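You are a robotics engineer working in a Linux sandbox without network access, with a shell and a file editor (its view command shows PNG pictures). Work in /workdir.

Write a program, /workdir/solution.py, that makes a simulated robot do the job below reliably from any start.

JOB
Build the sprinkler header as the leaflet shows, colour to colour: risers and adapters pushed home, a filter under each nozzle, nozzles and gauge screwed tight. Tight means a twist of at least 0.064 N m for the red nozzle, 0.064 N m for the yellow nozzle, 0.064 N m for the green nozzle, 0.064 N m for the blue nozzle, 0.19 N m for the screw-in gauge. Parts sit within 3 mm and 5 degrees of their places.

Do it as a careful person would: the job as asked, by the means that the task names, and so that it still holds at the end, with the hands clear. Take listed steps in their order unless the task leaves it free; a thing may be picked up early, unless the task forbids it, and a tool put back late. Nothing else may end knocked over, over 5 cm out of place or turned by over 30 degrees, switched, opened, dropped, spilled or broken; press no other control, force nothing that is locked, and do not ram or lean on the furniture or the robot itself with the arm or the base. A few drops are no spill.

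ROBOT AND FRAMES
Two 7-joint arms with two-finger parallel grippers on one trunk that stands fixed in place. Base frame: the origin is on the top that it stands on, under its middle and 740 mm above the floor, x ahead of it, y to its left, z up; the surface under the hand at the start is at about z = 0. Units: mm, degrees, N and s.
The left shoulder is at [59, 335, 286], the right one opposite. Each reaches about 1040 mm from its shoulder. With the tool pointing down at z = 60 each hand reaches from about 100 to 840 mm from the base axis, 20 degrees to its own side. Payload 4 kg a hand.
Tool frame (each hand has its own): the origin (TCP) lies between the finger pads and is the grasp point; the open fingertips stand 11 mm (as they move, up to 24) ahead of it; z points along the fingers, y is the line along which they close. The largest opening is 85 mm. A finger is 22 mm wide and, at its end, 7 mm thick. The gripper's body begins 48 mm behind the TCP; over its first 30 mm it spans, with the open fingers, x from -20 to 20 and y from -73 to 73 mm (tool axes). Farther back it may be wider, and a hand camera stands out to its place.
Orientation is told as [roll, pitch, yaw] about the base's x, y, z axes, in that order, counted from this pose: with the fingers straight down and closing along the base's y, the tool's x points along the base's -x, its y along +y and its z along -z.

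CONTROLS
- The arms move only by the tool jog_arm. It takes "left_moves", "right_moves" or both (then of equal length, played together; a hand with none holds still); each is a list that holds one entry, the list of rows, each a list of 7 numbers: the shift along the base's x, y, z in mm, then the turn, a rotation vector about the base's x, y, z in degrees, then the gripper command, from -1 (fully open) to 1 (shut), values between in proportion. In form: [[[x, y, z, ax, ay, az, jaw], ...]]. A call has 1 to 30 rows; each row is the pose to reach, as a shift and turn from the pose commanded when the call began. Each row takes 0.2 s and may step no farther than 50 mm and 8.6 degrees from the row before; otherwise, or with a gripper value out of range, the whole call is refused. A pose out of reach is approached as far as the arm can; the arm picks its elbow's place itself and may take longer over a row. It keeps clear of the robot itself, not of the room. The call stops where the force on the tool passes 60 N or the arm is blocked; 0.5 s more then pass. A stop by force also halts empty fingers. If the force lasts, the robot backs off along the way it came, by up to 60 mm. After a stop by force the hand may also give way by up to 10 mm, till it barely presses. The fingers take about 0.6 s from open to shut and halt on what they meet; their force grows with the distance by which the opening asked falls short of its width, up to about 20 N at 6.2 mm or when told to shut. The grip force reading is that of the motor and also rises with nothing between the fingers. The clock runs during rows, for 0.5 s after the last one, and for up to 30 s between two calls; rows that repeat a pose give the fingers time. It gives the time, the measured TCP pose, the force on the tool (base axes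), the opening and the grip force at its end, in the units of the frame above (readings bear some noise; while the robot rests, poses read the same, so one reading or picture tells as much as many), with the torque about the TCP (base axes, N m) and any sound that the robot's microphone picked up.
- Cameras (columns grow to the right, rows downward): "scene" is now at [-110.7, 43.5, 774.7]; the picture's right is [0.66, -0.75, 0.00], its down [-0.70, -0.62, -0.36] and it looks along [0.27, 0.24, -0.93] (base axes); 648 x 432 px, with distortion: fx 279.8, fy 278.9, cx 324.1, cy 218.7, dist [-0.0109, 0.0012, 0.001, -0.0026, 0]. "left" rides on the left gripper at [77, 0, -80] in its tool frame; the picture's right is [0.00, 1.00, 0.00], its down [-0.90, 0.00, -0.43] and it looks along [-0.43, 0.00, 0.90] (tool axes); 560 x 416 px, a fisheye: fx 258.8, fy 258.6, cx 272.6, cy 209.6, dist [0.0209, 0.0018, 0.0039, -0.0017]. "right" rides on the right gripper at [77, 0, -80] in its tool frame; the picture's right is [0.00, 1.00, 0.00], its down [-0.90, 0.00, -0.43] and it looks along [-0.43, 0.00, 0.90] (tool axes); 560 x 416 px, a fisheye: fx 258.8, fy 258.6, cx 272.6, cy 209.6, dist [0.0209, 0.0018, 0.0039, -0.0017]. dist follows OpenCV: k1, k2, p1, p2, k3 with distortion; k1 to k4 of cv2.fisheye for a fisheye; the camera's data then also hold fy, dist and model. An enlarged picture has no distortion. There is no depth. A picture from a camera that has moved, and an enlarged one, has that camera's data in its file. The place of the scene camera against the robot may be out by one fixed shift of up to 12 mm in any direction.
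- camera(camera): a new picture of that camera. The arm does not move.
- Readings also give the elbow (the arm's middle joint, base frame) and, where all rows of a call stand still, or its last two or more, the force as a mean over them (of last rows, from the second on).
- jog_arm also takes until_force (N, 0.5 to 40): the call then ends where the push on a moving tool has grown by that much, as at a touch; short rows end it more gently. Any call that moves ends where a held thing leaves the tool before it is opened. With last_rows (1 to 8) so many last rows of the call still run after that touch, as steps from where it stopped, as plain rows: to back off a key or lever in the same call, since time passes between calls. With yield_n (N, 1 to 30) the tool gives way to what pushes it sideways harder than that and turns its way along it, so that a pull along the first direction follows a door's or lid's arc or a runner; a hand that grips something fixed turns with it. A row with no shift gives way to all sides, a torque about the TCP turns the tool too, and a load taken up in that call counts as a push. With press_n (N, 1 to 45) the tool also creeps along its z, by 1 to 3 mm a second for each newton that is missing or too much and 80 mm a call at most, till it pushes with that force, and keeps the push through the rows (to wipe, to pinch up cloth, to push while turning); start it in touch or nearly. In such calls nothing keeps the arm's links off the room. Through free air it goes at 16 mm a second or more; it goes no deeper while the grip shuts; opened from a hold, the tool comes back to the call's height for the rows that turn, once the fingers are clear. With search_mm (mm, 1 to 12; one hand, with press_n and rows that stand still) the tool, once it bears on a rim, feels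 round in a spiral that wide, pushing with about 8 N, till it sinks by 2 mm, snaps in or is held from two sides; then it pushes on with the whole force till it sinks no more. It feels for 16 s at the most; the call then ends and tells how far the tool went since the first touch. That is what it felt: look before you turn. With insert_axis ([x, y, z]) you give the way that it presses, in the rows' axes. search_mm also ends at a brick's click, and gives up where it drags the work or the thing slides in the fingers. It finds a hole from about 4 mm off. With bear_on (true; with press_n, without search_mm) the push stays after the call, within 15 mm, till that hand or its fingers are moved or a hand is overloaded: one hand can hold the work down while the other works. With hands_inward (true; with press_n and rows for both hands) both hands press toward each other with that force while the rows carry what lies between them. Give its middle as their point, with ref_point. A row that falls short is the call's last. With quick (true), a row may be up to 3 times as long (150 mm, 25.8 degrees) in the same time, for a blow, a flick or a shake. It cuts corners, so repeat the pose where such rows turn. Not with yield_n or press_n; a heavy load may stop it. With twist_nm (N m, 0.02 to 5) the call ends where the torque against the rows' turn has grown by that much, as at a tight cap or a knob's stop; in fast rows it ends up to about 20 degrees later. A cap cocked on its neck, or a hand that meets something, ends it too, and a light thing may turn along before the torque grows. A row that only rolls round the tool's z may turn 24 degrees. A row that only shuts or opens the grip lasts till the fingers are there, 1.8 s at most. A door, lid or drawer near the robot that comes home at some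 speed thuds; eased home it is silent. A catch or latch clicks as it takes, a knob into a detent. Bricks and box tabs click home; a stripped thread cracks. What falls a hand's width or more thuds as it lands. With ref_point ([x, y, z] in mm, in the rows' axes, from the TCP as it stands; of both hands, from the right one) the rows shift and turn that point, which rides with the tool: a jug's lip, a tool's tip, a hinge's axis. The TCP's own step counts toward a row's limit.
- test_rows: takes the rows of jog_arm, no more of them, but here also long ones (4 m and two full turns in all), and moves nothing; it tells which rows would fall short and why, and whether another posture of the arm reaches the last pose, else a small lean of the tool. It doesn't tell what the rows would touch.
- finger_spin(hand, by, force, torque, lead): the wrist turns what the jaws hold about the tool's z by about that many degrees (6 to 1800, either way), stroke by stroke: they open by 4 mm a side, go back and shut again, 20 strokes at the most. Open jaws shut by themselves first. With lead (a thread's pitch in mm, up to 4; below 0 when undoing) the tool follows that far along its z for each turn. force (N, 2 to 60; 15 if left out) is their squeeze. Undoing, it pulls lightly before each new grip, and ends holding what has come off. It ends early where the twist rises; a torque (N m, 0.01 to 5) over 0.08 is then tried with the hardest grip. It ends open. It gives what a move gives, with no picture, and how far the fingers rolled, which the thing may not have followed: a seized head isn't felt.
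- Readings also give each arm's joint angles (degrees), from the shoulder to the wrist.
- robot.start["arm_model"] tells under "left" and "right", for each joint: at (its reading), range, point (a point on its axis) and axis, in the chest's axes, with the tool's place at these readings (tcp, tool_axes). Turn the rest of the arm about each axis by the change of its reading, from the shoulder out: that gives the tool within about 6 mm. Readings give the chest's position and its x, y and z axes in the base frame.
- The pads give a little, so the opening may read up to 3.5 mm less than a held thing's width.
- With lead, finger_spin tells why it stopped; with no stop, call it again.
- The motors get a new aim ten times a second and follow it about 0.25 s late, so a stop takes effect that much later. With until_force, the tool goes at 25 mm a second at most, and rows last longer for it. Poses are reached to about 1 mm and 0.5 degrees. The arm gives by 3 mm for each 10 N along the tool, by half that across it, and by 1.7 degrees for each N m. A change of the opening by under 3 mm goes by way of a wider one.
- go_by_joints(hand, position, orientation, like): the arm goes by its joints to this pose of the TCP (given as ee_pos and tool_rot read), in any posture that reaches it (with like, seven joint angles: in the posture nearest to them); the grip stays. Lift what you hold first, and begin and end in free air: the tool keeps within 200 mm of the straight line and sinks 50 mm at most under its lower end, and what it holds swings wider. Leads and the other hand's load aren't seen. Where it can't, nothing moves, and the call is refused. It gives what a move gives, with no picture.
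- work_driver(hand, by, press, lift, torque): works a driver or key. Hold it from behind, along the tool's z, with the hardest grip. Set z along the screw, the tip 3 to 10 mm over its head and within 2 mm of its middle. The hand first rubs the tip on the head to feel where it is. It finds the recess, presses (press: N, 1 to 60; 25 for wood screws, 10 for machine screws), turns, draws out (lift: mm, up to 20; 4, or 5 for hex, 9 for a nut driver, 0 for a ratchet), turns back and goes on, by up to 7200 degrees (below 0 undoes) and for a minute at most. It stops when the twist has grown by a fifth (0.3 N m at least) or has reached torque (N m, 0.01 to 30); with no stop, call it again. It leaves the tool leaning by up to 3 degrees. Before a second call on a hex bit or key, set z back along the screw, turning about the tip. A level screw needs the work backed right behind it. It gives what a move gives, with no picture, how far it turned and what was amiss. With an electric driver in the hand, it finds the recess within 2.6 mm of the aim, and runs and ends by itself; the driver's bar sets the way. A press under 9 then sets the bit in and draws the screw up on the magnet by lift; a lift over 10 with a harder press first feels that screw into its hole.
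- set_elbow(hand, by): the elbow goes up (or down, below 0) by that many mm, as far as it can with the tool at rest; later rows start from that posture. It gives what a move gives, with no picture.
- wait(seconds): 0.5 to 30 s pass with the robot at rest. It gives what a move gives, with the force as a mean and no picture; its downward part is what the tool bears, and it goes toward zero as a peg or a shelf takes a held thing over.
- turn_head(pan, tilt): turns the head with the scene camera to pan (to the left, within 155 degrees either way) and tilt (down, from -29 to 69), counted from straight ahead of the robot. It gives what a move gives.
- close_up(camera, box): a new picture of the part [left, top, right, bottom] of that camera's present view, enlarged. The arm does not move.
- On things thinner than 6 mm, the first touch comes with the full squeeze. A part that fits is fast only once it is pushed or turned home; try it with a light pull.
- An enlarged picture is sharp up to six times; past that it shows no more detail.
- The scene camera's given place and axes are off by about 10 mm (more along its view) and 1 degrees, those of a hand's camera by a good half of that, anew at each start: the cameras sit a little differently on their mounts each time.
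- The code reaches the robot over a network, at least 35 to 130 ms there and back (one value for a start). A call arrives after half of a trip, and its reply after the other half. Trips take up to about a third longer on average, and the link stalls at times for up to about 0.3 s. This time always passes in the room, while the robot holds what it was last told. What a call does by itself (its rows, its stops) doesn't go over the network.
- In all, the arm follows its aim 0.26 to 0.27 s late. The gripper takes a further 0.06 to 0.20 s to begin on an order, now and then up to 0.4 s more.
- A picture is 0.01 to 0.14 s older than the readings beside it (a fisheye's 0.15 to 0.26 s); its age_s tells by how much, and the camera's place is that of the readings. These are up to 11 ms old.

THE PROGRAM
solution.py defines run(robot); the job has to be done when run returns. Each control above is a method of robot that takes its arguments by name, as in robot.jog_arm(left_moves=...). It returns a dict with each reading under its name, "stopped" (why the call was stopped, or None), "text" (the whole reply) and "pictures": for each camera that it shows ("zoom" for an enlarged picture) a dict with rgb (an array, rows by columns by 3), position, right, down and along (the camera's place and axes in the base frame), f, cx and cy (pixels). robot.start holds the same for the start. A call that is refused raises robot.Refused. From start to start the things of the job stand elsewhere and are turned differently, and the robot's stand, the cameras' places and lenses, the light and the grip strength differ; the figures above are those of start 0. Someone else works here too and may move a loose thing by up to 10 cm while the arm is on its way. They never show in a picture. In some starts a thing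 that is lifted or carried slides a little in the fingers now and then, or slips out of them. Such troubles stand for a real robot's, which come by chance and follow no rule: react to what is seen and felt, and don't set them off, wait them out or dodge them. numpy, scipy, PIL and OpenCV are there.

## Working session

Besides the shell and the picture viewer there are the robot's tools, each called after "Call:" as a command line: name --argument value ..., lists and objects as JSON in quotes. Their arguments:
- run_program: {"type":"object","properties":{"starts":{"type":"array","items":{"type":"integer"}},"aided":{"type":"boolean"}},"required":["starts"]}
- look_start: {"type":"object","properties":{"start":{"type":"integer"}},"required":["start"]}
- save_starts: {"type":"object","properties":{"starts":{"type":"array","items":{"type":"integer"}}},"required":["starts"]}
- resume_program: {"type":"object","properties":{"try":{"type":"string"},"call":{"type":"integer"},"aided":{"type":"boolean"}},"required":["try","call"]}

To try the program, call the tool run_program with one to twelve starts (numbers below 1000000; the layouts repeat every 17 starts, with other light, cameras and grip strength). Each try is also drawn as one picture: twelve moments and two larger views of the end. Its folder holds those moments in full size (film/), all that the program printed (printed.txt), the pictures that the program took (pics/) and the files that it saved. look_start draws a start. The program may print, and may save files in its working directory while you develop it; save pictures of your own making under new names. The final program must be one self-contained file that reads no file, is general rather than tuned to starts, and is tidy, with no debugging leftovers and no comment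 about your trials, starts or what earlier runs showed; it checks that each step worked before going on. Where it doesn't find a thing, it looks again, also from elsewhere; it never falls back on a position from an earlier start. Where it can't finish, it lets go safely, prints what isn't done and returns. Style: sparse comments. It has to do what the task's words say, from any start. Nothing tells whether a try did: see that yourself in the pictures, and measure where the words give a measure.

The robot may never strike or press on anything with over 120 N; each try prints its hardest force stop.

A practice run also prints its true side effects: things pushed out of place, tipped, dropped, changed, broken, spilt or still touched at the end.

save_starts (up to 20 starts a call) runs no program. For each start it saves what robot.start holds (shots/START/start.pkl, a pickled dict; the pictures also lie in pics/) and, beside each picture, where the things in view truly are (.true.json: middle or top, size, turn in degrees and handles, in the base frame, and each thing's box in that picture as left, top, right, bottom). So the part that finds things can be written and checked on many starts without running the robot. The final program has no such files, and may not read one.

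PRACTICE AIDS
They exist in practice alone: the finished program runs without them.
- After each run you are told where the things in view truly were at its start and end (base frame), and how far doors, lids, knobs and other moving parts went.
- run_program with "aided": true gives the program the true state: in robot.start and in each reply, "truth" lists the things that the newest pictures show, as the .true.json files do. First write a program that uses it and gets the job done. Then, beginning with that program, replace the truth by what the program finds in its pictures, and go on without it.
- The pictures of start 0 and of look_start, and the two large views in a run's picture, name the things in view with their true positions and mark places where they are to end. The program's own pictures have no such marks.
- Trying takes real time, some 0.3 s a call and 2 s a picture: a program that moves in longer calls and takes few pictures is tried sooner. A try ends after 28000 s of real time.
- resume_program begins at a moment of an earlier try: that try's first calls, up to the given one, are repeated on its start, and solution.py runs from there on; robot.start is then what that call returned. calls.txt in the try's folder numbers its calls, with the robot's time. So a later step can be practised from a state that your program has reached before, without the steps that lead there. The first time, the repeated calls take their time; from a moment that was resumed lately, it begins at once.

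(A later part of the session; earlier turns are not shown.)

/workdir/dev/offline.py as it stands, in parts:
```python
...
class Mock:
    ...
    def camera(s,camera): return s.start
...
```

```bash
cd /workdir; cp -r dev/src /tmp/src_v4; cp -r dev/src dev/src_025; for s in 18 19 20 21 22 23 24 25; do echo "== $s"; grep -c "left the" runs/025_start$s/log.txt; grep -E "^! |thud|REFUSED|crack" runs/025_start$s/log.txt | cut -c1-170; grep "fing " runs/025_start$s/log.txt | sed -E "s/.*'by': (-?[0-9]+).*'torque': ([0-9.]+).*\] (.*) \[.*rolled: ([-0-9.]+).*/\1:\4:\3/" | sed -E 's/the twist.*torque asked.*/T/' | cut -c1-60 | tr '\n' '|'; echo; tail -3 runs/025_start$s/log.txt | cut -c1-100; grep "^> " runs/025_start$s/log.txt | tail -1 | grep -o "cpu.*"; done
```

```text
== 18
0
720:720.0:|720:720.0:|720:681.0:T|720:720.0:|720:720.0:|720:31.0:T|720:720.0:|720:541.0:T|720:720.0:|720:611.0:T|720:720.0:|720:482.0:T|
< seen_on M([249.9 -61.  190.5] ax[0.0, 0.0, 1.0] e0.61 p0.97 r0.87 s1.44)
> park right <<run_path>.Blocks object at 0x7ff011589390> cpu168 rss415
  825 t1938 r go_b   -> [ 319.8 -520.2  400.1] [ 0.  0. 40.] F [ 0.2 -0.5 -0.2] gap 38.5 q [ -16    
cpu168 rss415
== 19
0
! locate: the green nozzle has been moved
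! pick: the green nozzle has been moved
! step: the green nozzle has been moved
! locate: the green nozzle has been moved
! pick: the green nozzle has been moved
! step: the green nozzle has been moved
720:720.0:|720:720.0:|720:681.0:T|720:720.0:|720:631.0:T|720:720.0:|720:501.0:T|720:720.0:|720:536.0:T|720:720.0:|720:552.0:T|
> park left <<run_path>.Blocks object at 0x7fd234f35470> cpu169 rss409
  799 t1823 l jog_ [ 0.   0.  20.   0.   0.   0.   0.1]  -> [248.6 -60.1 285.8] [ 0. -0. 60.] F [ 0.
  800 t1829 l go_b   -> [319.8 610.3 399.8] [  0.   0. 120.] F [ 0.4 -0.2 -0.6] gap 38.5 q [-44   9 
cpu169 rss409
== 20
0
720:720.0:|720:720.0:|720:682.0:T|720:720.0:|720:512.0:T|720:720.0:|720:672.0:T|720:720.0:|720:604.0:T|720:720.0:|720:501.0:T|
> park right <<run_path>.Blocks object at 0x7f686652ac10> cpu186 rss407
  823 t1918 r jog_ [ 0.  0. 20.  0.  0.  0.  1.]  -> [250.2 139.  275.3] [  0.  -0. 130.] F [-0.1 -0
  824 t1923 r go_b   -> [ 320.  -519.6  400.1] [ 0. -0. 40.] F [ 0.1 -0.7 -0.3] gap 0.0 q [ -24    1
cpu186 rss407
== 21
0
! locate: the red nozzle is not as it was
! pick: the red nozzle is not as it was
! prepare: the red nozzle is not as it was
! pick: something is in the way beside the red nozzle
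! prepare: something is in the way beside the red nozzle
720:720.0:|720:720.0:|720:720.0:|720:98.0:T|720:720.0:|720:511.0:T|720:720.0:|720:492.0:T|720:720.0:|720:547.0:T|720:720.0:|720:492.0:T|
< seen_on M([299.8 189.6 190.5] ax[0.0, 0.0, 1.0] e0.57 p1.01 r0.82 s1.40)
> park right <<run_path>.Blocks object at 0x7f25a6b07f50> cpu231 rss432
  874 t1996 r go_b   -> [ 319.7 -519.8  399.8] [ 0. -0. 40.] F [ 0.4 -0.1 -0.1] gap 38.0 q [ -29    
cpu231 rss432
== 22
0
  814 go_by_joints REFUSED it found no way there; nothing moved [295.1 192.9 286.2] [ -0.  -20.2 -30. ] [76.1 41.8  0.  52.5 19.4 91.5 73.4]
! travel the right arm cannot go there (it found no way there; nothing moved) [295.1 192.9 286.2] [76.1 41.8  0.  52.5 19.4 91.5 73.4]
  815 go_by_joints REFUSED it found no way there; nothing moved [294.2 189.9 286.2] [  0.  -20.2   0. ] [76.3 32.7  0.  68.9 20.4 74.4 98.9]
! travel the right arm cannot go there (it found no way there; nothing moved) [294.2 189.9 286.2] [76.3 32.7  0.  68.9 20.4 74.4 98.9]
  816 go_by_joints REFUSED it found no way there; nothing moved [294.7 187.3 286.2] [  0.  -20.2  25. ] [ 73.8  26.7   0.   79.   17.1  61.8 124.8]
! travel the right arm cannot go there (it found no way there; nothing moved) [294.7 187.3 286.2] [ 73.8  26.7   0.   79.   17.1  61.8 124.8]
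720:720.0:|720:720.0:|720:683.0:T|720:720.0:|720:532.0:T|720:720.0:|720:573.0:T|720:720.0:|720:491.0:T|720:720.0:|720:503.0:T|
> park right <<run_path>.Blocks object at 0x7f696ea93930> cpu172 rss414
  859 t1860 r jog_ [ 0.  0. 20.  0.  0.  0.  1.]  -> [300.  190.  276.8] [  0.   0. 130.] F [0.1 0.9
  860 t1866 r go_b   -> [ 319.8 -520.2  399.9] [-0. -0. 40.] F [-1.4 -0.3 -0.1] gap 0.1 q [ -31    1
cpu172 rss414
== 23
0
! step: the green adapter cannot be reached
720:720.0:|720:720.0:|720:720.0:|720:11.0:T|720:720.0:|720:574.0:T|720:720.0:|720:547.0:T|720:720.0:|720:601.0:T|720:720.0:|720:517.0:T|
> park left <<run_path>.Blocks object at 0x7fb340c938c0> cpu178 rss433
  805 t1801 l jog_ [ 0.   0.  20.   0.   0.   0.   0.1]  -> [249.2 -60.3 286.2] [-0. -0. 50.] F [ 0.
  806 t1807 l go_b   -> [320.  609.8 400.2] [  0.   0. 120.] F [ 0.3  1.1 -0.2] gap 38.5 q [-44   9 
cpu178 rss433
== 24
0
720:720.0:|720:720.0:|720:720.0:|720:11.0:T|720:720.0:|720:602.0:T|720:720.0:|720:608.0:T|720:720.0:|720:701.0:T|720:720.0:|720:522.0:T|
> park left <<run_path>.Blocks object at 0x7f1328d1b700> cpu167 rss420
  872 t1949 l jog_ [ 0.  0. 20.  0.  0.  0.  1.]  -> [ 251.7 -160.8  276.5] [-0.  0.  0.] F [0.2 0.2
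  873 t1954 l go_b   -> [319.9 509.2 400.5] [ -0.   0. 100.] F [ 0.4  0.  -0.3] gap 0.1 q [-27   0  
cpu167 rss420
== 25
0
720:720.0:|720:720.0:|720:720.0:|720:143.0:T|720:720.0:|720:547.0:T|720:720.0:|720:672.0:T|720:720.0:|720:611.0:T|720:720.0:|720:593.0:T|
< seen_on M([249.6 -60.6 190.5] ax[0.0, 0.0, 1.0] e0.58 p1.01 r0.82 s1.42)
> park left <<run_path>.Blocks object at 0x7f8920477d90> cpu162 rss422
  739 t1754 l go_b   -> [320.1 610.  400.5] [ -0.   0. 120.] F [ 0.4 -0.2 -0.1] gap 38.4 q [-45   9 
cpu162 rss422
```

View /workdir/runs/025_start21/film.png

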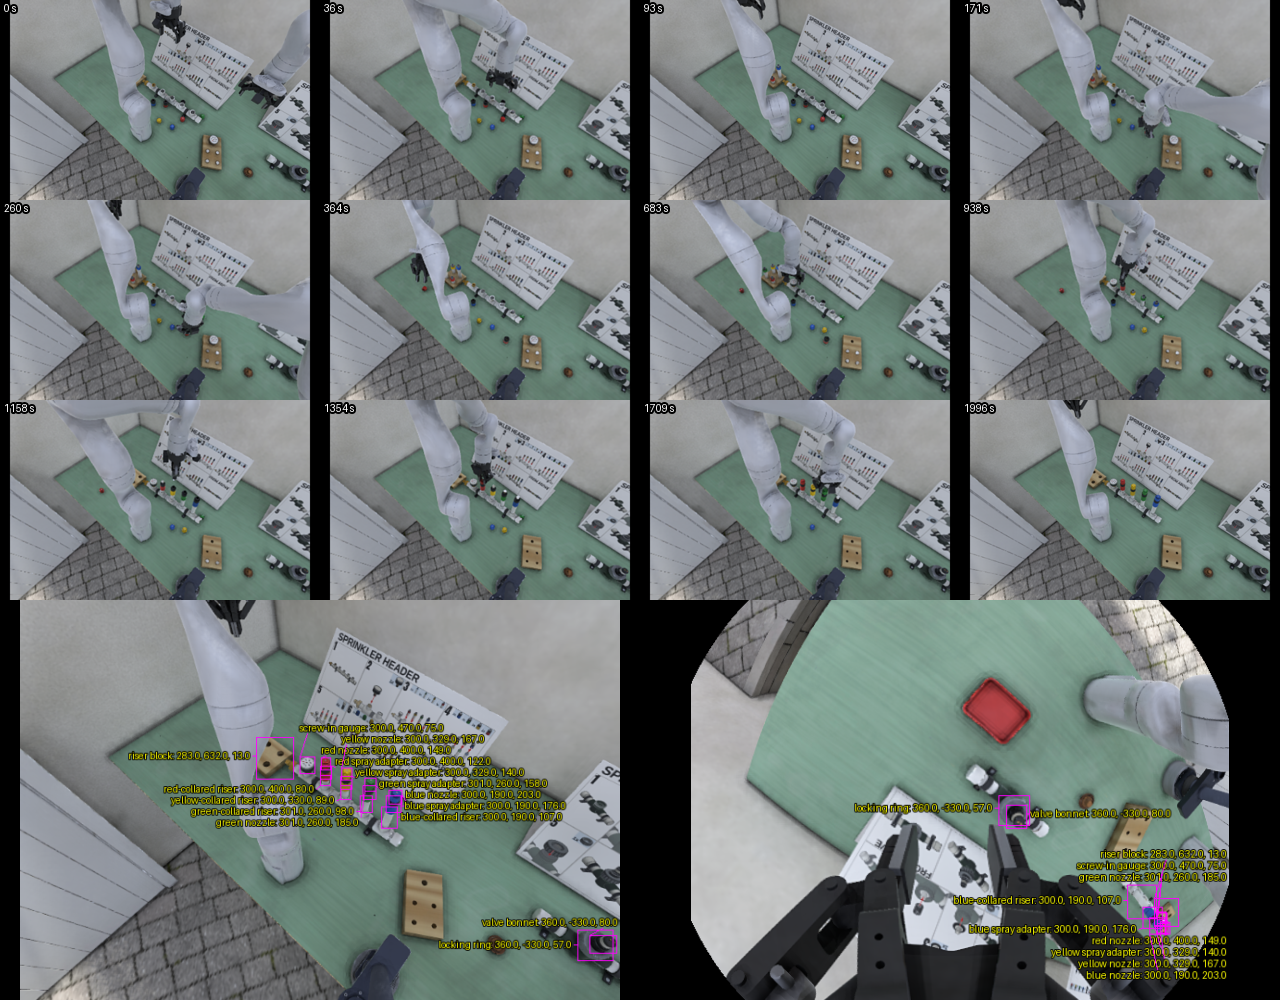

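```bash
cd /workdir; grep "fing " runs/025_start18/log.txt | cut -c1-330 | sed -n '3,8p'; head -c 600 runs/025_start18/calls.txt; grep -n finger_spin runs/025_start18/calls.txt | sed -n '3p;6p' | cut -c1-700; grep -n "" runs/025_start18/log.txt | sed -n '/> step nozzle red/,/> step nozzle yellow/p' | cut -c1-210 | head -90
```

```text
  164 t435 r fing  {'by': 720, 'force': 30, 'torque': 0.28, 'lead': 2.0} -> [250.1 220.2 100.7] [  0.  -0. 127.] F [-0.2  0.9  0.5] gap 62.7 q [  80   48   19   73  -16   61 -112] the twist at the wrist rose to the torque asked for ['fingers rolled: 681.0']
  590 t1162 l fing  {'by': 720, 'force': 30, 'torque': 0.085, 'lead': 2.0} -> [250.3 150.6 172. ] [  0.   0. -15.] F [-0.1  0.9 -0.3] gap 37.3 q [ 11   8 -36 129   6  45 145]  ['fingers rolled: 720.0']
  602 t1236 l fing  {'by': 720, 'force': 30, 'torque': 0.085, 'lead': 2.0} -> [250.9 151.7 167.9] [ -0.  -0. -55.] F [ 0.6 -0.8 -0.3] gap 37.5 q [-19  44 -98 129  48  68 130]  ['fingers rolled: 720.0']
  616 t1274 l fing  {'by': 720, 'force': 30, 'torque': 0.085, 'lead': 2.0} -> [250.1 149.6 165.1] [  0.   1. 146.] F [-0.2 -0.6  0.1] gap 38.0 q [ 40   6  -3 131   0  42  -9] the twist at the wrist rose to the torque asked for ['fingers rolled: 31.0']
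  659 t1400 r fing  {'by': 720, 'force': 30, 'torque': 0.085, 'lead': 2.0} -> [249.5  79.6 188.7] [  -1.   -0. -175.] F [-0.7 -0.5 -0.4] gap 37.2 q [ 71  26   9  97  -5  58 -55]  ['fingers rolled: 720.0']
  671 t1474 r fing  {'by': 720, 'force': 30, 'torque': 0.085, 'lead': 2.0} -> [250.5  80.8 184.1] [  -0.    0. -136.] F [ 0.8  0.  -0.1] gap 37.6 q [ 59  27  -9  96   5  57 -25] the twist at the wrist rose to the torque asked for ['fingers rolled: 541.0']
1 0.1 s camera
2 0.2 s camera
3 0.4 s camera
4 5.5 s go_by_joints
5 10.3 s go_by_joints
6 10.4 s camera
7 12.9 s go_by_joints
8 13.0 s camera
9 14.9 s go_by_joints
10 16.1 s jog_arm
11 16.2 s camera
12 16.5 s close_up
13 16.6 s close_up
14 16.7 s close_up
15 16.9 s close_up
16 19.1 s go_by_joints
17 19.2 s camera
18 19.4 s close_up
19 19.6 s close_up
20 19.7 s close_up
21 19.8 s close_up
22 29.8 s go_by_joints
23 29.9 s camera
24 30.1 s close_up
25 30.2 s close_up
26 30.4 s close_up
27 30.5 s close_up
28 32.2 s go_by_joints
29 32.3 s camera
30 32.5 s close_up
31 32.6 s close_up
32 32.8 s close164:164 435.4 s finger_spin
616:616 1274.4 s finger_spin
874:> step nozzle red 1 cpu141 rss415
875:> prepare red nozzle 1 cpu141 rss415
876:> park left <<run_path>.Blocks object at 0x7ff01158a510> cpu141 rss415
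877:  562 t1068 l go_b   -> [319.5 610.  400.2] [  -0.    0. -160.] F [ 0.   0.  -0.1] gap 27.6 q [-45   9   3  80   0  91  28]  
878:  563 turn_head {'pan': 50.3608630864381, 'tilt': 60} None
879:< prepare Plan(38 left red nozzle lean0 sp14 f[ 0.   0.  31.3] at[125.9 -57.8  31.3] to[249.4 149.7 136.5] ax[0.0, 0.0, 1.0])
880:> pick Plan(38 left red nozzle lean0 sp14 f[ 0.   0.  31.3] at[125.9 -57.8  31.3] to[249.4 149.7 136.5] ax[0.0, 0.0, 1.0]) cpu141 rss415
881:  564 t1071 l jog_ [0.  0.  0.  0.  0.  0.  0.1]  -> [319.7 609.9 399.8] [  -0.    0. -160.] F [ 0.3  0.9 -0.6] gap 38.5 q   
882:  565 t1078 l go_b   -> [125.5 -57.8 229.3] [ -0.   0. 110.] F [-0.2  0.  -0.8] gap 38.5 q [ 78  16  -3 102   1  61 -11]  
883:  566 t1080 l jog_ [   0.4    0.  -139.8    0.1    0.1   -0.     0.1]  -> [128.  -55.9  91.3] [ -0.   0. 110.] F [ 0.2  0.8 -0.3] gap 38.5 q   
884:> locate left red nozzle cpu142 rss415
885:  567 camera left 
886:  568 close_up left 
887:   match refine M([125.7 -56.4   0. ] ax[0.0, 0.0, 1.0] e0.64 p0.87 r0.51 s1.12)
888:  569 t1082 l jog_ [-0.2  1.3  0.   0.  -0.   0.   0.1]  -> [126.9 -55.1  91.3] [ -0.   0. 110.] F [ 0.4 -0.3  0. ] gap 38.5 q   
889:  570 t1083 l jog_ [-1.2 -1.3 -1.8  0.   0.   0.   0.1]  -> [125.2 -57.6  89.1] [ -0.   0. 110.] F [ 1.1 -0.4 -0.4] gap 38.5 q   
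890:  571 t1084 l jog_ [0.5 1.2 0.4 0.  0.  0.  0.1]  -> [124.9 -55.9  89.1] [ -0.   0. 110.] F [-0.4  0.5 -0.7] gap 38.5 q   
891:  572 t1085 l jog_ [ 0.8 -0.5  0.4  0.   0.   0.   0.1]  -> [125.9 -56.6  89.3] [ -0.   0. 110.] F [-0.6 -0.1 -0.4] gap 38.5 q   
892:  573 t1089 l jog_ [  0.    0.  -55.2   0.    0.    0.    0.1] {'until_force': 8} -> [126.1 -57.   33.4] [ -0.   0. 110.] F [-0.3  0.  -0.4] gap 38.5 q   
893:  574 t1090 l jog_ [-0.4  0.6 -2.1  0.   0.   0.   0.1]  -> [125.7 -55.7  31.4] [ -0.   0. 110.] F [ 0.3  0.7 -0.2] gap 38.5 q   
894:  575 t1091 l jog_ [-0.  -0.7 -0.1  0.   0.   0.   0.1]  -> [126.  -57.   32.3] [ -0.   0. 110.] F [-0.6  0.9  0. ] gap 38.5 q   
895:  576 t1092 l jog_ [-0.3  0.6 -1.   0.   0.   0.   0.1]  -> [125.1 -56.4  31.3] [ -0.   0. 110.] F [ 0.   0.2 -0.5] gap 38.5 q   
896:  577 t1093 l jog_ [0. 0. 0. 0. 0. 0. 1.]  -> [125.1 -56.4  31.3] [ -0.   0. 110.] F [0.3 0.  0.3] gap 24.4 q   
897:  578 close_up left 
898:   seen Hold([ 0.2 -0.  31.3] lean-0.0) -> [M([125.2 -56.3  -0. ] ax[-0.0, -0.0, 1.0] e0.59 p0.85 r0.82 s1.19) Hold([-0.1 -0.1 31.3] lean-0.0)]
899:  579 t1095 l jog_ [ 0.  0. 25.  0.  0.  0.  1.]  -> [126.6 -56.7  55.7] [  0.   0. 110.] F [-0.3 -1.4  0. ] gap 24.4 q   
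900:> fit left 1 cpu143 rss415
901:> hover left [[249.4 149.7 141.3] [0. 0. 1.]] 13.20 1 cpu143 rss415
902:  580 t1096 l jog_ [  0.   0. 140.   0.   0.   0.   1.]  -> [126.5 -54.8 195.4] [  0.  -0. 110.] F [-0.2 -0.3 -0.5] gap 24.4 q   
903:  581 t1099 l go_b   -> [250.3 149.9 230.8] [  0.  -0. 165.] F [ 0.1  0.  -0.3] gap 24.4 q [ 47  -1   3 123   0  58 -28]  
904:> check_hold left cpu143 rss415
905:  582 close_up left 
906:< follow [M([250.1 150.1 199.5] ax[-0.01, 0.0, 1.0] e0.60 p0.95 r0.88 s1.41) Hold([-0.2 -0.1 31.3] lean-0.4)]
907:< check_hold True
908:< hover [[249.8 149.4 172.6] R]
909:  583 close_up left 
910:   match M([248.6 150.3 124.5] ax[0.0, 0.0, 1.0] e0.51 p1.03 r0.00 s1.05)
911:> lower left [248.9 150.1 172.6] R 13.20 2.50 cpu146 rss415
912:  584 t1104 l jog_ [ -1.4   0.2 -40.    0.1   0.3  -0.2   1. ]  -> [247.7 150.1 191.8] [  0.  -0. 165.] F [-0.3 -0.2 -0.7] gap 24.4 q   
913:  585 t1106 l jog_ [ 1.1  0.  -1.   0.   0.   0.   1. ]  -> [249.5 150.3 189.6] [  0.  -0. 165.] F [ 0.2  0.  -0.4] gap 24.4 q   
914:  586 t1107 l jog_ [-0.7 -0.2  1.2  0.   0.   0.   1. ]  -> [248.4 149.2 190.9] [  0.  -0. 165.] F [ 0.4  0.5 -0.3] gap 24.4 q   
915:  587 t1108 l jog_ [ 0.4  0.9 -0.1  0.   0.   0.   1. ]  -> [248.9 150.2 190.7] [  0.  -0. 165.] F [-0.1  0.5 -0.3] gap 24.4 q   
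916:  588 t1111 l jog_ [  0.    0.  -24.2   0.    0.    0.    1. ] {'until_force': 4} -> [249.4 150.  173.1] [  0.  -0. 165.] F [ 0.8 -0.2  0.3] gap 24.4 q  stopped in row 12 (left hand): the force on the tool 
917:  589 t1112 l jog_ [ 0.3 -0.5  0.   0.   0.   0.   1. ]  -> [249.6 149.8 173.1] [ -0.  -0. 165.] F [-0.8  0.6 -3.2] gap 24.4 q   
918:> screw left red nozzle 1 720 cpu146 rss415
919:  590 t1162 l fing  {'by': 720, 'force': 30, 'torque': 0.085, 'lead': 2.0} -> [250.3 150.6 172. ] [  0.   0. -15.] F [-0.1  0.9 -0.3] gap 37.3 q [ 11   8 -36 129   6  45 145]  ['fingers rolled: 720.0']
920:  591 t1163 l jog_ [0.  0.  0.  0.  0.  0.  0.1]  -> [250.3 150.6 172. ] [  0.   0. -15.] F [ 0.   0.7 -1.1] gap 38.2 q   
921:  592 t1165 l jog_ [ 0.   0.  45.   0.   0.   0.   0.1]  -> [249.8 150.  217.5] [  0.   0. -15.] F [0.  0.5 1.1] gap 38.2 q   
922:> seen_on red nozzle 1 cpu146 rss415
923:  593 close_up left 
924:   match M([251.4 150.1 138.3] ax[0.0, 0.0, 1.0] e0.56 p1.02 r0.82 s1.42)
925:< seen_on M([251.4 150.1 138.3] ax[0.0, 0.0, 1.0] e0.56 p1.02 r0.82 s1.42)
926:> tighten red nozzle 1 cpu146 rss415
927:  594 t1166 l jog_ [0.  0.  0.  0.  0.  0.  0.1]  -> [249.8 150.  217.4] [  0.   0. -15.] F [-1.1 -0.4  0.2] gap 38.2 q   
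928:  595 t1174 l go_b   -> [249.5 149.9 214.6] [  0.   0. 125.] F [ 0.4  0.4 -0.2] gap 38.2 q [ 28   1 -15 124   0  54  12]  
929:  596 t1177 l jog_ [ -0.1  -0.2 -45.    0.    0.    0.    0.1] {'until_force': 8} -> [248.7 150.  169.4] [  0.   0. 125.] F [-0.5  0.  -0.3] gap 38.2 q   
930:  597 t1178 l jog_ [ 0.7 -0.3  0.2  0.   0.   0.   0.1]  -> [250.  149.2 169.8] [  0.   0. 125.] F [-0.4 -0.1  0. ] gap 38.2 q   
931:  598 t1179 l jog_ [-0.6  0.5 -0.2  0.   0.   0.   0.1]  -> [249.2 150.  169.8] [  0.   0. 125.] F [ 0.3  0.  -0.8] gap 38.2 q   
932:  599 t1180 l jog_ [0. 0. 0. 0. 0. 0. 1.]  -> [249.2 150.  169.8] [  0.   0. 125.] F [-1.3  0.2  0.4] gap 24.1 q   
933:  600 t1182 l jog_ [ 0.  0. -9.  0.  0.  0.  1.] {'until_force': 18} -> [250.6 148.9 169.2] [  0.   0. 125.] F [-0.7  0.9  1.8] gap 24.1 q  stopped in row 6 (left hand): the force on the tool changed by as 
934:  601 t1184 l jog_ [0. 0. 0. 0. 0. 0. 1.]  -> [250.6 148.8 169.2] [  0.   0. 125.] F [-0.7  0.8  1. ] gap 24.1 q   
935:> screw left red nozzle 1 720 cpu147 rss415
936:  602 t1236 l fing  {'by': 720, 'force': 30, 'torque': 0.085, 'lead': 2.0} -> [250.9 151.7 167.9] [ -0.  -0. -55.] F [ 0.6 -0.8 -0.3] gap 37.5 q [-19  44 -98 129  48  68 130]  ['fingers rolled: 720.0']
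937:  603 t1237 l jog_ [0.  0.  0.  0.  0.  0.  0.1]  -> [250.9 151.7 167.8] [ -0.  -0. -55.] F [0.  0.3 0.2] gap 38.5 q   
938:  604 t1239 l jog_ [ 0.   0.  45.   0.   0.   0.   0.1]  -> [250.9 151.8 211.3] [ -0.  -0. -55.] F [ 0.  -0.9  0. ] gap 38.5 q   
939:  605 t1240 l jog_ [0.  0.  0.  0.  0.  0.  0.1]  -> [250.9 151.8 211.2] [ -0.  -0. -55.] F [-0.4  0.2 -0.4] gap 38.5 q   
940:  606 t1241 l jog_ [ 0.   0.  59.9  0.   0.   0.   0.1]  -> [250.2 152.3 272. ] [ -0.  -0. -55.] F [0.2 0.6 0.6] gap 38.5 q   
941:  607 t1248 l go_b   -> [249.9 149.7 272.8] [ -0.  -0. 125.] F [ 1.  -1.3  0.5] gap 38.5 q [ 41  -4  -3 117   0  67  12]  
942:  608 t1250 l jog_ [ -0.5  -0.  -60.   -0.2  -0.    0.1   0.1]  -> [249.4 148.8 213.8] [  0.   0. 125.] F [-0.1  0.2 -0.5] gap 38.5 q   
943:  609 t1252 l jog_ [  0.    0.  -45.    0.    0.    0.    0.1] {'until_force': 8} -> [248.6 149.6 168.2] [  0.   0. 125.] F [-0.3 -0.1 -1. ] gap 38.5 q   
944:  610 t1254 l jog_ [ 0.8  0.1 -0.4  0.   0.   0.   0.1]  -> [250.1 149.8 167.3] [  0.   0. 125.] F [-0.5  0.  -1.5] gap 38.5 q   
945:  611 t1255 l jog_ [-0.7 -0.1  0.5  0.   0.   0.   0.1]  -> [249.3 148.9 168.3] [  0.   0. 125.] F [-0.4 -1.1  0.8] gap 38.5 q   
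946:  612 t1256 l jog_ [ 0.1  0.8 -0.5  0.   0.   0.   0.1]  -> [249.1 150.5 167.2] [  0.   0. 125.] F [0.3 0.5 0.7] gap 38.5 q   
947:  613 t1257 l jog_ [0. 0. 0. 0. 0. 0. 1.]  -> [249.1 150.4 167.3] [  0.   0. 125.] F [-0.2 -0.1 -0.3] gap 24.5 q   
948:  614 t1259 l jog_ [ 0.  0. -9.  0.  0.  0.  1.] {'until_force': 18} -> [250.1 149.4 165.3] [  0.   1. 125.] F [-0.4  0.1 13.5] gap 24.5 q   
949:  615 t1260 l jog_ [ 0.3 -0.9  6.9  0.   0.   0.   1. ]  -> [249.9 149.7 165.4] [  0.   0. 125.] F [ 1.2 -0.5  1.1] gap 24.5 q   
950:> screw left red nozzle 1 720 cpu147 rss415
951:  616 t1274 l fing  {'by': 720, 'force': 30, 'torque': 0.085, 'lead': 2.0} -> [250.1 149.6 165.1] [  0.   1. 146.] F [-0.2 -0.6  0.1] gap 38.0 q [ 40   6  -3 131   0  42  -9] the twist at the wrist rose to 
952:  617 t1276 l jog_ [0.  0.  0.  0.  0.  0.  0.1]  -> [250.1 149.6 165.1] [  0.   1. 146.] F [-0.8  0.   0.3] gap 38.3 q   
953:  618 t1278 l jog_ [ 0.   0.  45.   0.   0.   0.   0.1]  -> [249.4 150.3 210.6] [  0.   1. 146.] F [-0.4  0.9 -1.1] gap 38.3 q   
954:> tamp red nozzle 1 cpu147 rss415
955:  619 t1279 l jog_ [0. 0. 0. 0. 0. 0. 1.]  -> [249.4 150.3 210.5] [  0.   1. 146.] F [-0.2 -0.4  0. ] gap 0.3 q   
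956:  620 t1280 l go_b   -> [249.9 149.5 213. ] [  0.   0. 150.] F [0.  0.3 0.4] gap 0.3 q [ 40   1  -3 125   0  54 -13]  
957:  621 t1281 l jog_ [-0.4  0.2 -9.7  0.   0.   0.   1. ]  -> [249.4 150.1 203.3] [  0.   0. 150.] F [0.6 1.  1.2] gap 0.3 q   
958:  622 t1285 l jog_ [  0.   0. -32.   0.   0.   0.   1.] {'until_force': 22} -> [250.2 149.6 185.2] [  0.   0. 150.] F [0.5 0.6 2. ] gap 0.3 q  stopped in row 15 (left hand): the force on the tool changed by
959:  623 t1286 l jog_ [ 0.  0. 30.  0.  0.  0.  1.]  -> [249.9 150.2 215.4] [  0.   0. 150.] F [-0.4  0.1  0. ] gap 0.3 q   
960:< tamp True
961:> seen_on red nozzle 1 cpu147 rss415
962:  624 close_up left 
963:   match M([249.9 150.5 136.5] ax[0.0, 0.0, 1.0] e0.56 p1.02 r0.85 s1.43)
```

```bash
cd /workdir; cat > solution.py <<'E'
import numpy as np
def run(robot):
    def yaws():
        T = robot.camera(camera='left').get('truth'); T = T['things'] if isinstance(T, dict) else T
        return [(x['name'][4:10], x['yaw'], x['centre'][2]) for x in T if x['name'].startswith('red')]
    def jog(a, jaw=1, n=1, dz=0, **k): return robot.jog_arm(left_moves=[[[0, 0, dz, 0, 0, a, jaw]] * n], **k)
    def show(tag):
        r = robot.wait(seconds=3); print(tag, 'yaw', r['left_tool_rot'][2], 'Tz', r['left_torque'][2], 'Fz', r['left_ft_force'][2], yaws())
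    show('open'); show('open'); jog(0); show('shut'); show('shut')
    for i in range(10): jog(-1.5); show('tighten')
    for i in range(24): jog(1.5 if i < 16 else 5); show('undo')
E
```

```text
(no output)
```

Call:
resume_program --try "025_start18" --call 616 --aided true

```text
start 18: the program ran to its end; ended at 1490 s after 111 calls; force stops 0; side effects: sh nozzle red is still touched; picture: runs/026_start18/film.png
truly, at the start (base frame, mm): filter screen middle [230.0, -262.0, 27.0], turned -62.0 degrees; filter screen middle [251.0, -303.0, 27.0], turned -62.0 degrees; filter screen middle [270.0, -240.0, 27.0], turned -62.0 degrees; filter screen middle [292.0, -281.0, 27.0], turned -62.0 degrees; red-collared riser middle [295.0, 337.0, 43.0], turned -100.0 degrees; red spray adapter middle [58.0, 154.0, 24.0], turned -69.0 degrees; red nozzle middle [126.0, -57.0, 13.0], turned -52.0 degrees; yellow-collared riser middle [364.0, 386.0, 52.0], turned -100.0 degrees; yellow spray adapter middle [210.0, 2.0, 24.0], turned -71.0 degrees; yellow nozzle middle [195.0, 169.0, 13.0], turned -96.0 degrees; green-collared riser middle [305.0, 396.0, 61.0], turned -100.0 degrees; green spray adapter middle [150.0, 216.0, 24.0], turned -112.0 degrees; green nozzle middle [188.0, -88.0, 13.0], turned -93.0 degrees; blue-collared riser middle [354.0, 327.0, 70.0], turned -100.0 degrees; blue spray adapter middle [91.0, 100.0, 24.0], turned -99.0 degrees; blue nozzle middle [100.0, 25.0, 13.0], turned -66.0 degrees
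truly, at the end (base frame, mm): filter screen middle [251.0, -61.0, 201.0], turned -18.0 degrees; filter screen middle [250.0, 9.0, 176.0], turned -12.0 degrees; filter screen middle [250.0, 79.0, 158.0], turned 19.0 degrees; red-collared riser middle [250.0, 150.0, 81.0], turned -94.0 degrees; red spray adapter middle [250.0, 150.0, 123.0], turned 95.0 degrees; red nozzle middle [250.0, 150.0, 151.0], turned -143.0 degrees; yellow-collared riser middle [250.0, 80.0, 89.0], turned -156.0 degrees; yellow spray adapter middle [250.0, 79.0, 140.0], turned -26.0 degrees; yellow nozzle middle [195.0, 169.0, 13.0], turned -96.0 degrees; green-collared riser middle [250.0, 10.0, 98.0], turned -100.0 degrees; green spray adapter middle [251.0, 10.0, 158.0], turned -149.0 degrees; green nozzle middle [188.0, -88.0, 13.0], turned -93.0 degrees; blue-collared riser middle [251.0, -60.0, 107.0], turned -100.0 degrees; blue spray adapter middle [251.0, -61.0, 183.0], turned -102.0 degrees; blue nozzle middle [100.0, 25.0, 13.0], turned -66.0 degrees; screw-in gauge middle [250.0, 220.0, 75.0], turned 102.0 degrees

undo yaw 110.5 Tz -0.05 Fz 0.3 [('collar', -97.0, 81.0), ('spray ', 34.0, 123.0), ('nozzle', 157.0, 151.0)]
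undo yaw 112.0 Tz -0.01 Fz 0.0 [('collar', -96.0, 81.0), ('spray ', 36.0, 123.0), ('nozzle', 158.0, 151.0)]
undo yaw 113.4 Tz -0.03 Fz 0.0 [('collar', -96.0, 81.0), ('spray ', 37.0, 123.0), ('nozzle', 159.0, 151.0)]
undo yaw 115.0 Tz -0.03 Fz 0.2 [('collar', -96.0, 81.0), ('spray ', 39.0, 123.0), ('nozzle', 161.0, 151.0)]
undo yaw 116.5 Tz 0.0 Fz -0.4 [('collar', -96.0, 81.0), ('spray ', 40.0, 123.0), ('nozzle', 163.0, 151.0)]
undo yaw 117.9 Tz -0.04 Fz 0.4 [('collar', -96.0, 81.0), ('spray ', 42.0, 123.0), ('nozzle', 164.0, 151.0)]
undo yaw 119.3 Tz -0.03 Fz -1.0 [('collar', -96.0, 81.0), ('spray ', 43.0, 123.0), ('nozzle', 165.0, 151.0)]
undo yaw 120.8 Tz -0.04 Fz -0.6 [('collar', -96.0, 81.0), ('spray ', 45.0, 123.0), ('nozzle', 167.0, 151.0)]
undo yaw 122.2 Tz -0.04 Fz 0.3 [('collar', -96.0, 81.0), ('spray ', 46.0, 123.0), ('nozzle', 168.0, 151.0)]
undo yaw 123.9 Tz -0.06 Fz -0.6 [('collar', -96.0, 81.0), ('spray ', 48.0, 123.0), ('nozzle', 170.0, 151.0)]
undo yaw 125.3 Tz -0.04 Fz 0.2 [('collar', -96.0, 81.0), ('spray ', 49.0, 123.0), ('nozzle', 171.0, 151.0)]
undo yaw 127.0 Tz -0.05 Fz 0.4 [('collar', -96.0, 81.0), ('spray ', 51.0, 123.0), ('nozzle', 173.0, 151.0)]
undo yaw 128.4 Tz 0.0 Fz -0.6 [('collar', -96.0, 81.0), ('spray ', 52.0, 123.0), ('nozzle', 174.0, 151.0)]
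undo yaw 129.9 Tz -0.03 Fz -0.1 [('collar', -96.0, 81.0), ('spray ', 54.0, 123.0), ('nozzle', 176.0, 151.0)]
undo yaw 131.3 Tz 0.01 Fz 0.3 [('collar', -96.0, 81.0), ('spray ', 55.0, 123.0), ('nozzle', 177.0, 151.0)]
undo yaw 136.3 Tz -0.04 Fz -0.5 [('collar', -95.0, 81.0), ('spray ', 60.0, 123.0), ('nozzle', -178.0, 151.0)]
undo yaw 141.5 Tz -0.05 Fz -0.1 [('collar', -95.0, 81.0), ('spray ', 65.0, 123.0), ('nozzle', -173.0, 151.0)]
undo yaw 146.4 Tz -0.03 Fz 0.2 [('collar', -95.0, 81.0), ('spray ', 70.0, 123.0), ('nozzle', -168.0, 151.0)]
undo yaw 151.4 Tz -0.02 Fz 0.2 [('collar', -95.0, 81.0), ('spray ', 75.0, 123.0), ('nozzle', -163.0, 151.0)]
undo yaw 156.7 Tz -0.07 Fz -0.3 [('collar', -95.0, 81.0), ('spray ', 80.0, 123.0), ('nozzle', -158.0, 150.0)]
undo yaw 161.5 Tz -0.04 Fz -0.8 [('collar', -95.0, 81.0), ('spray ', 85.0, 123.0), ('nozzle', -153.0, 150.0)]
undo yaw 166.3 Tz -0.04 Fz -0.7 [('collar', -95.0, 81.0), ('spray ', 90.0, 123.0), ('nozzle', -148.0, 150.0)]
undo yaw 171.3 Tz -0.05 Fz -1.1 [('collar', -94.0, 81.0), ('spray ', 95.0, 123.0), ('nozzle', -143.0, 151.0)]
```

```bash
cd /workdir; head -20 runs/026_start18/printed.txt; ls runs | tr '\n' ' '; grep -il "adapter spins\|spins" dev/*.md dev/*.py
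```

```text
open yaw 122.5 Tz -0.03 Fz -0.6 [('collar', -96.0, 81.0), ('spray ', 47.0, 124.0), ('nozzle', 169.0, 151.0)]
open yaw 122.5 Tz 0.0 Fz 0.0 [('collar', -96.0, 81.0), ('spray ', 47.0, 124.0), ('nozzle', 169.0, 151.0)]
shut yaw 122.5 Tz -0.02 Fz -0.2 [('collar', -96.0, 81.0), ('spray ', 47.0, 124.0), ('nozzle', 169.0, 151.0)]
shut yaw 122.5 Tz 0.0 Fz 0.0 [('collar', -96.0, 81.0), ('spray ', 47.0, 124.0), ('nozzle', 169.0, 151.0)]
tighten yaw 121.1 Tz 0.06 Fz -0.5 [('collar', -96.0, 81.0), ('spray ', 45.0, 124.0), ('nozzle', 167.0, 151.0)]
tighten yaw 119.7 Tz 0.03 Fz 0.5 [('collar', -96.0, 81.0), ('spray ', 44.0, 124.0), ('nozzle', 166.0, 151.0)]
tighten yaw 118.2 Tz 0.03 Fz 0.5 [('collar', -96.0, 81.0), ('spray ', 42.0, 124.0), ('nozzle', 164.0, 151.0)]
tighten yaw 116.8 Tz 0.03 Fz 0.0 [('collar', -96.0, 81.0), ('spray ', 41.0, 124.0), ('nozzle', 163.0, 151.0)]
tighten yaw 115.3 Tz 0.09 Fz 0.3 [('collar', -97.0, 81.0), ('spray ', 39.0, 124.0), ('nozzle', 161.0, 151.0)]
tighten yaw 113.8 Tz 0.07 Fz 0.5 [('collar', -97.0, 81.0), ('spray ', 38.0, 124.0), ('nozzle', 160.0, 151.0)]
tighten yaw 112.1 Tz 0.04 Fz 0.5 [('collar', -97.0, 81.0), ('spray ', 36.0, 123.0), ('nozzle', 158.0, 151.0)]
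tighten yaw 110.7 Tz 0.01 Fz -0.4 [('collar', -97.0, 81.0), ('spray ', 35.0, 123.0), ('nozzle', 157.0, 151.0)]
tighten yaw 109.1 Tz 0.02 Fz -0.2 [('collar', -97.0, 81.0), ('spray ', 33.0, 123.0), ('nozzle', 155.0, 151.0)]
tighten yaw 107.6 Tz 0.01 Fz 0.2 [('collar', -97.0, 81.0), ('spray ', 32.0, 123.0), ('nozzle', 154.0, 151.0)]
undo yaw 109.0 Tz -0.06 Fz 0.6 [('collar', -97.0, 81.0), ('spray ', 33.0, 123.0), ('nozzle', 155.0, 151.0)]
undo yaw 110.5 Tz -0.05 Fz 0.3 [('collar', -97.0, 81.0), ('spray ', 34.0, 123.0), ('nozzle', 157.0, 151.0)]
undo yaw 112.0 Tz -0.01 Fz 0.0 [('collar', -96.0, 81.0), ('spray ', 36.0, 123.0), ('nozzle', 158.0, 151.0)]
undo yaw 113.4 Tz -0.03 Fz 0.0 [('collar', -96.0, 81.0), ('spray ', 37.0, 123.0), ('nozzle', 159.0, 151.0)]
undo yaw 115.0 Tz -0.03 Fz 0.2 [('collar', -96.0, 81.0), ('spray ', 39.0, 123.0), ('nozzle', 161.0, 151.0)]
undo yaw 116.5 Tz 0.0 Fz -0.4 [('collar', -96.0, 81.0), ('spray ', 40.0, 123.0), ('nozzle', 163.0, 151.0)]
002_start6 003_start6 004_start6 005_start6 006_start6 007_start6 008_start6 009_start6 010_start6 011_start6 012_start6 013_start6 014_start6 015_start6 016_start14 016_start16 017_start0 017_start1 017_start10 017_start13 017_start15 017_start2 017_start3 017_start31 017_start4 017_start7 018_start2 018_start6 019_start1 019_start14 019_start16 019_start2 020_start1 020_start2 021_start2 021_start3 021_start5 021_start8 022_start0 022_start1 022_start10 022_start11 022_start12 022_start13 022_start14 022_start16 022_start2 022_start5 022_start8 022_start9 023_start0 023_start13 023_start14 023_start16 023_start2 023_start4 023_start5 023_start8 024_start0 024_start17 024_start34 025_start18 025_start19 025_start20 025_start21 025_start22 025_start23 025_start24 025_start25 026_start18 dev/NOTES.md
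```

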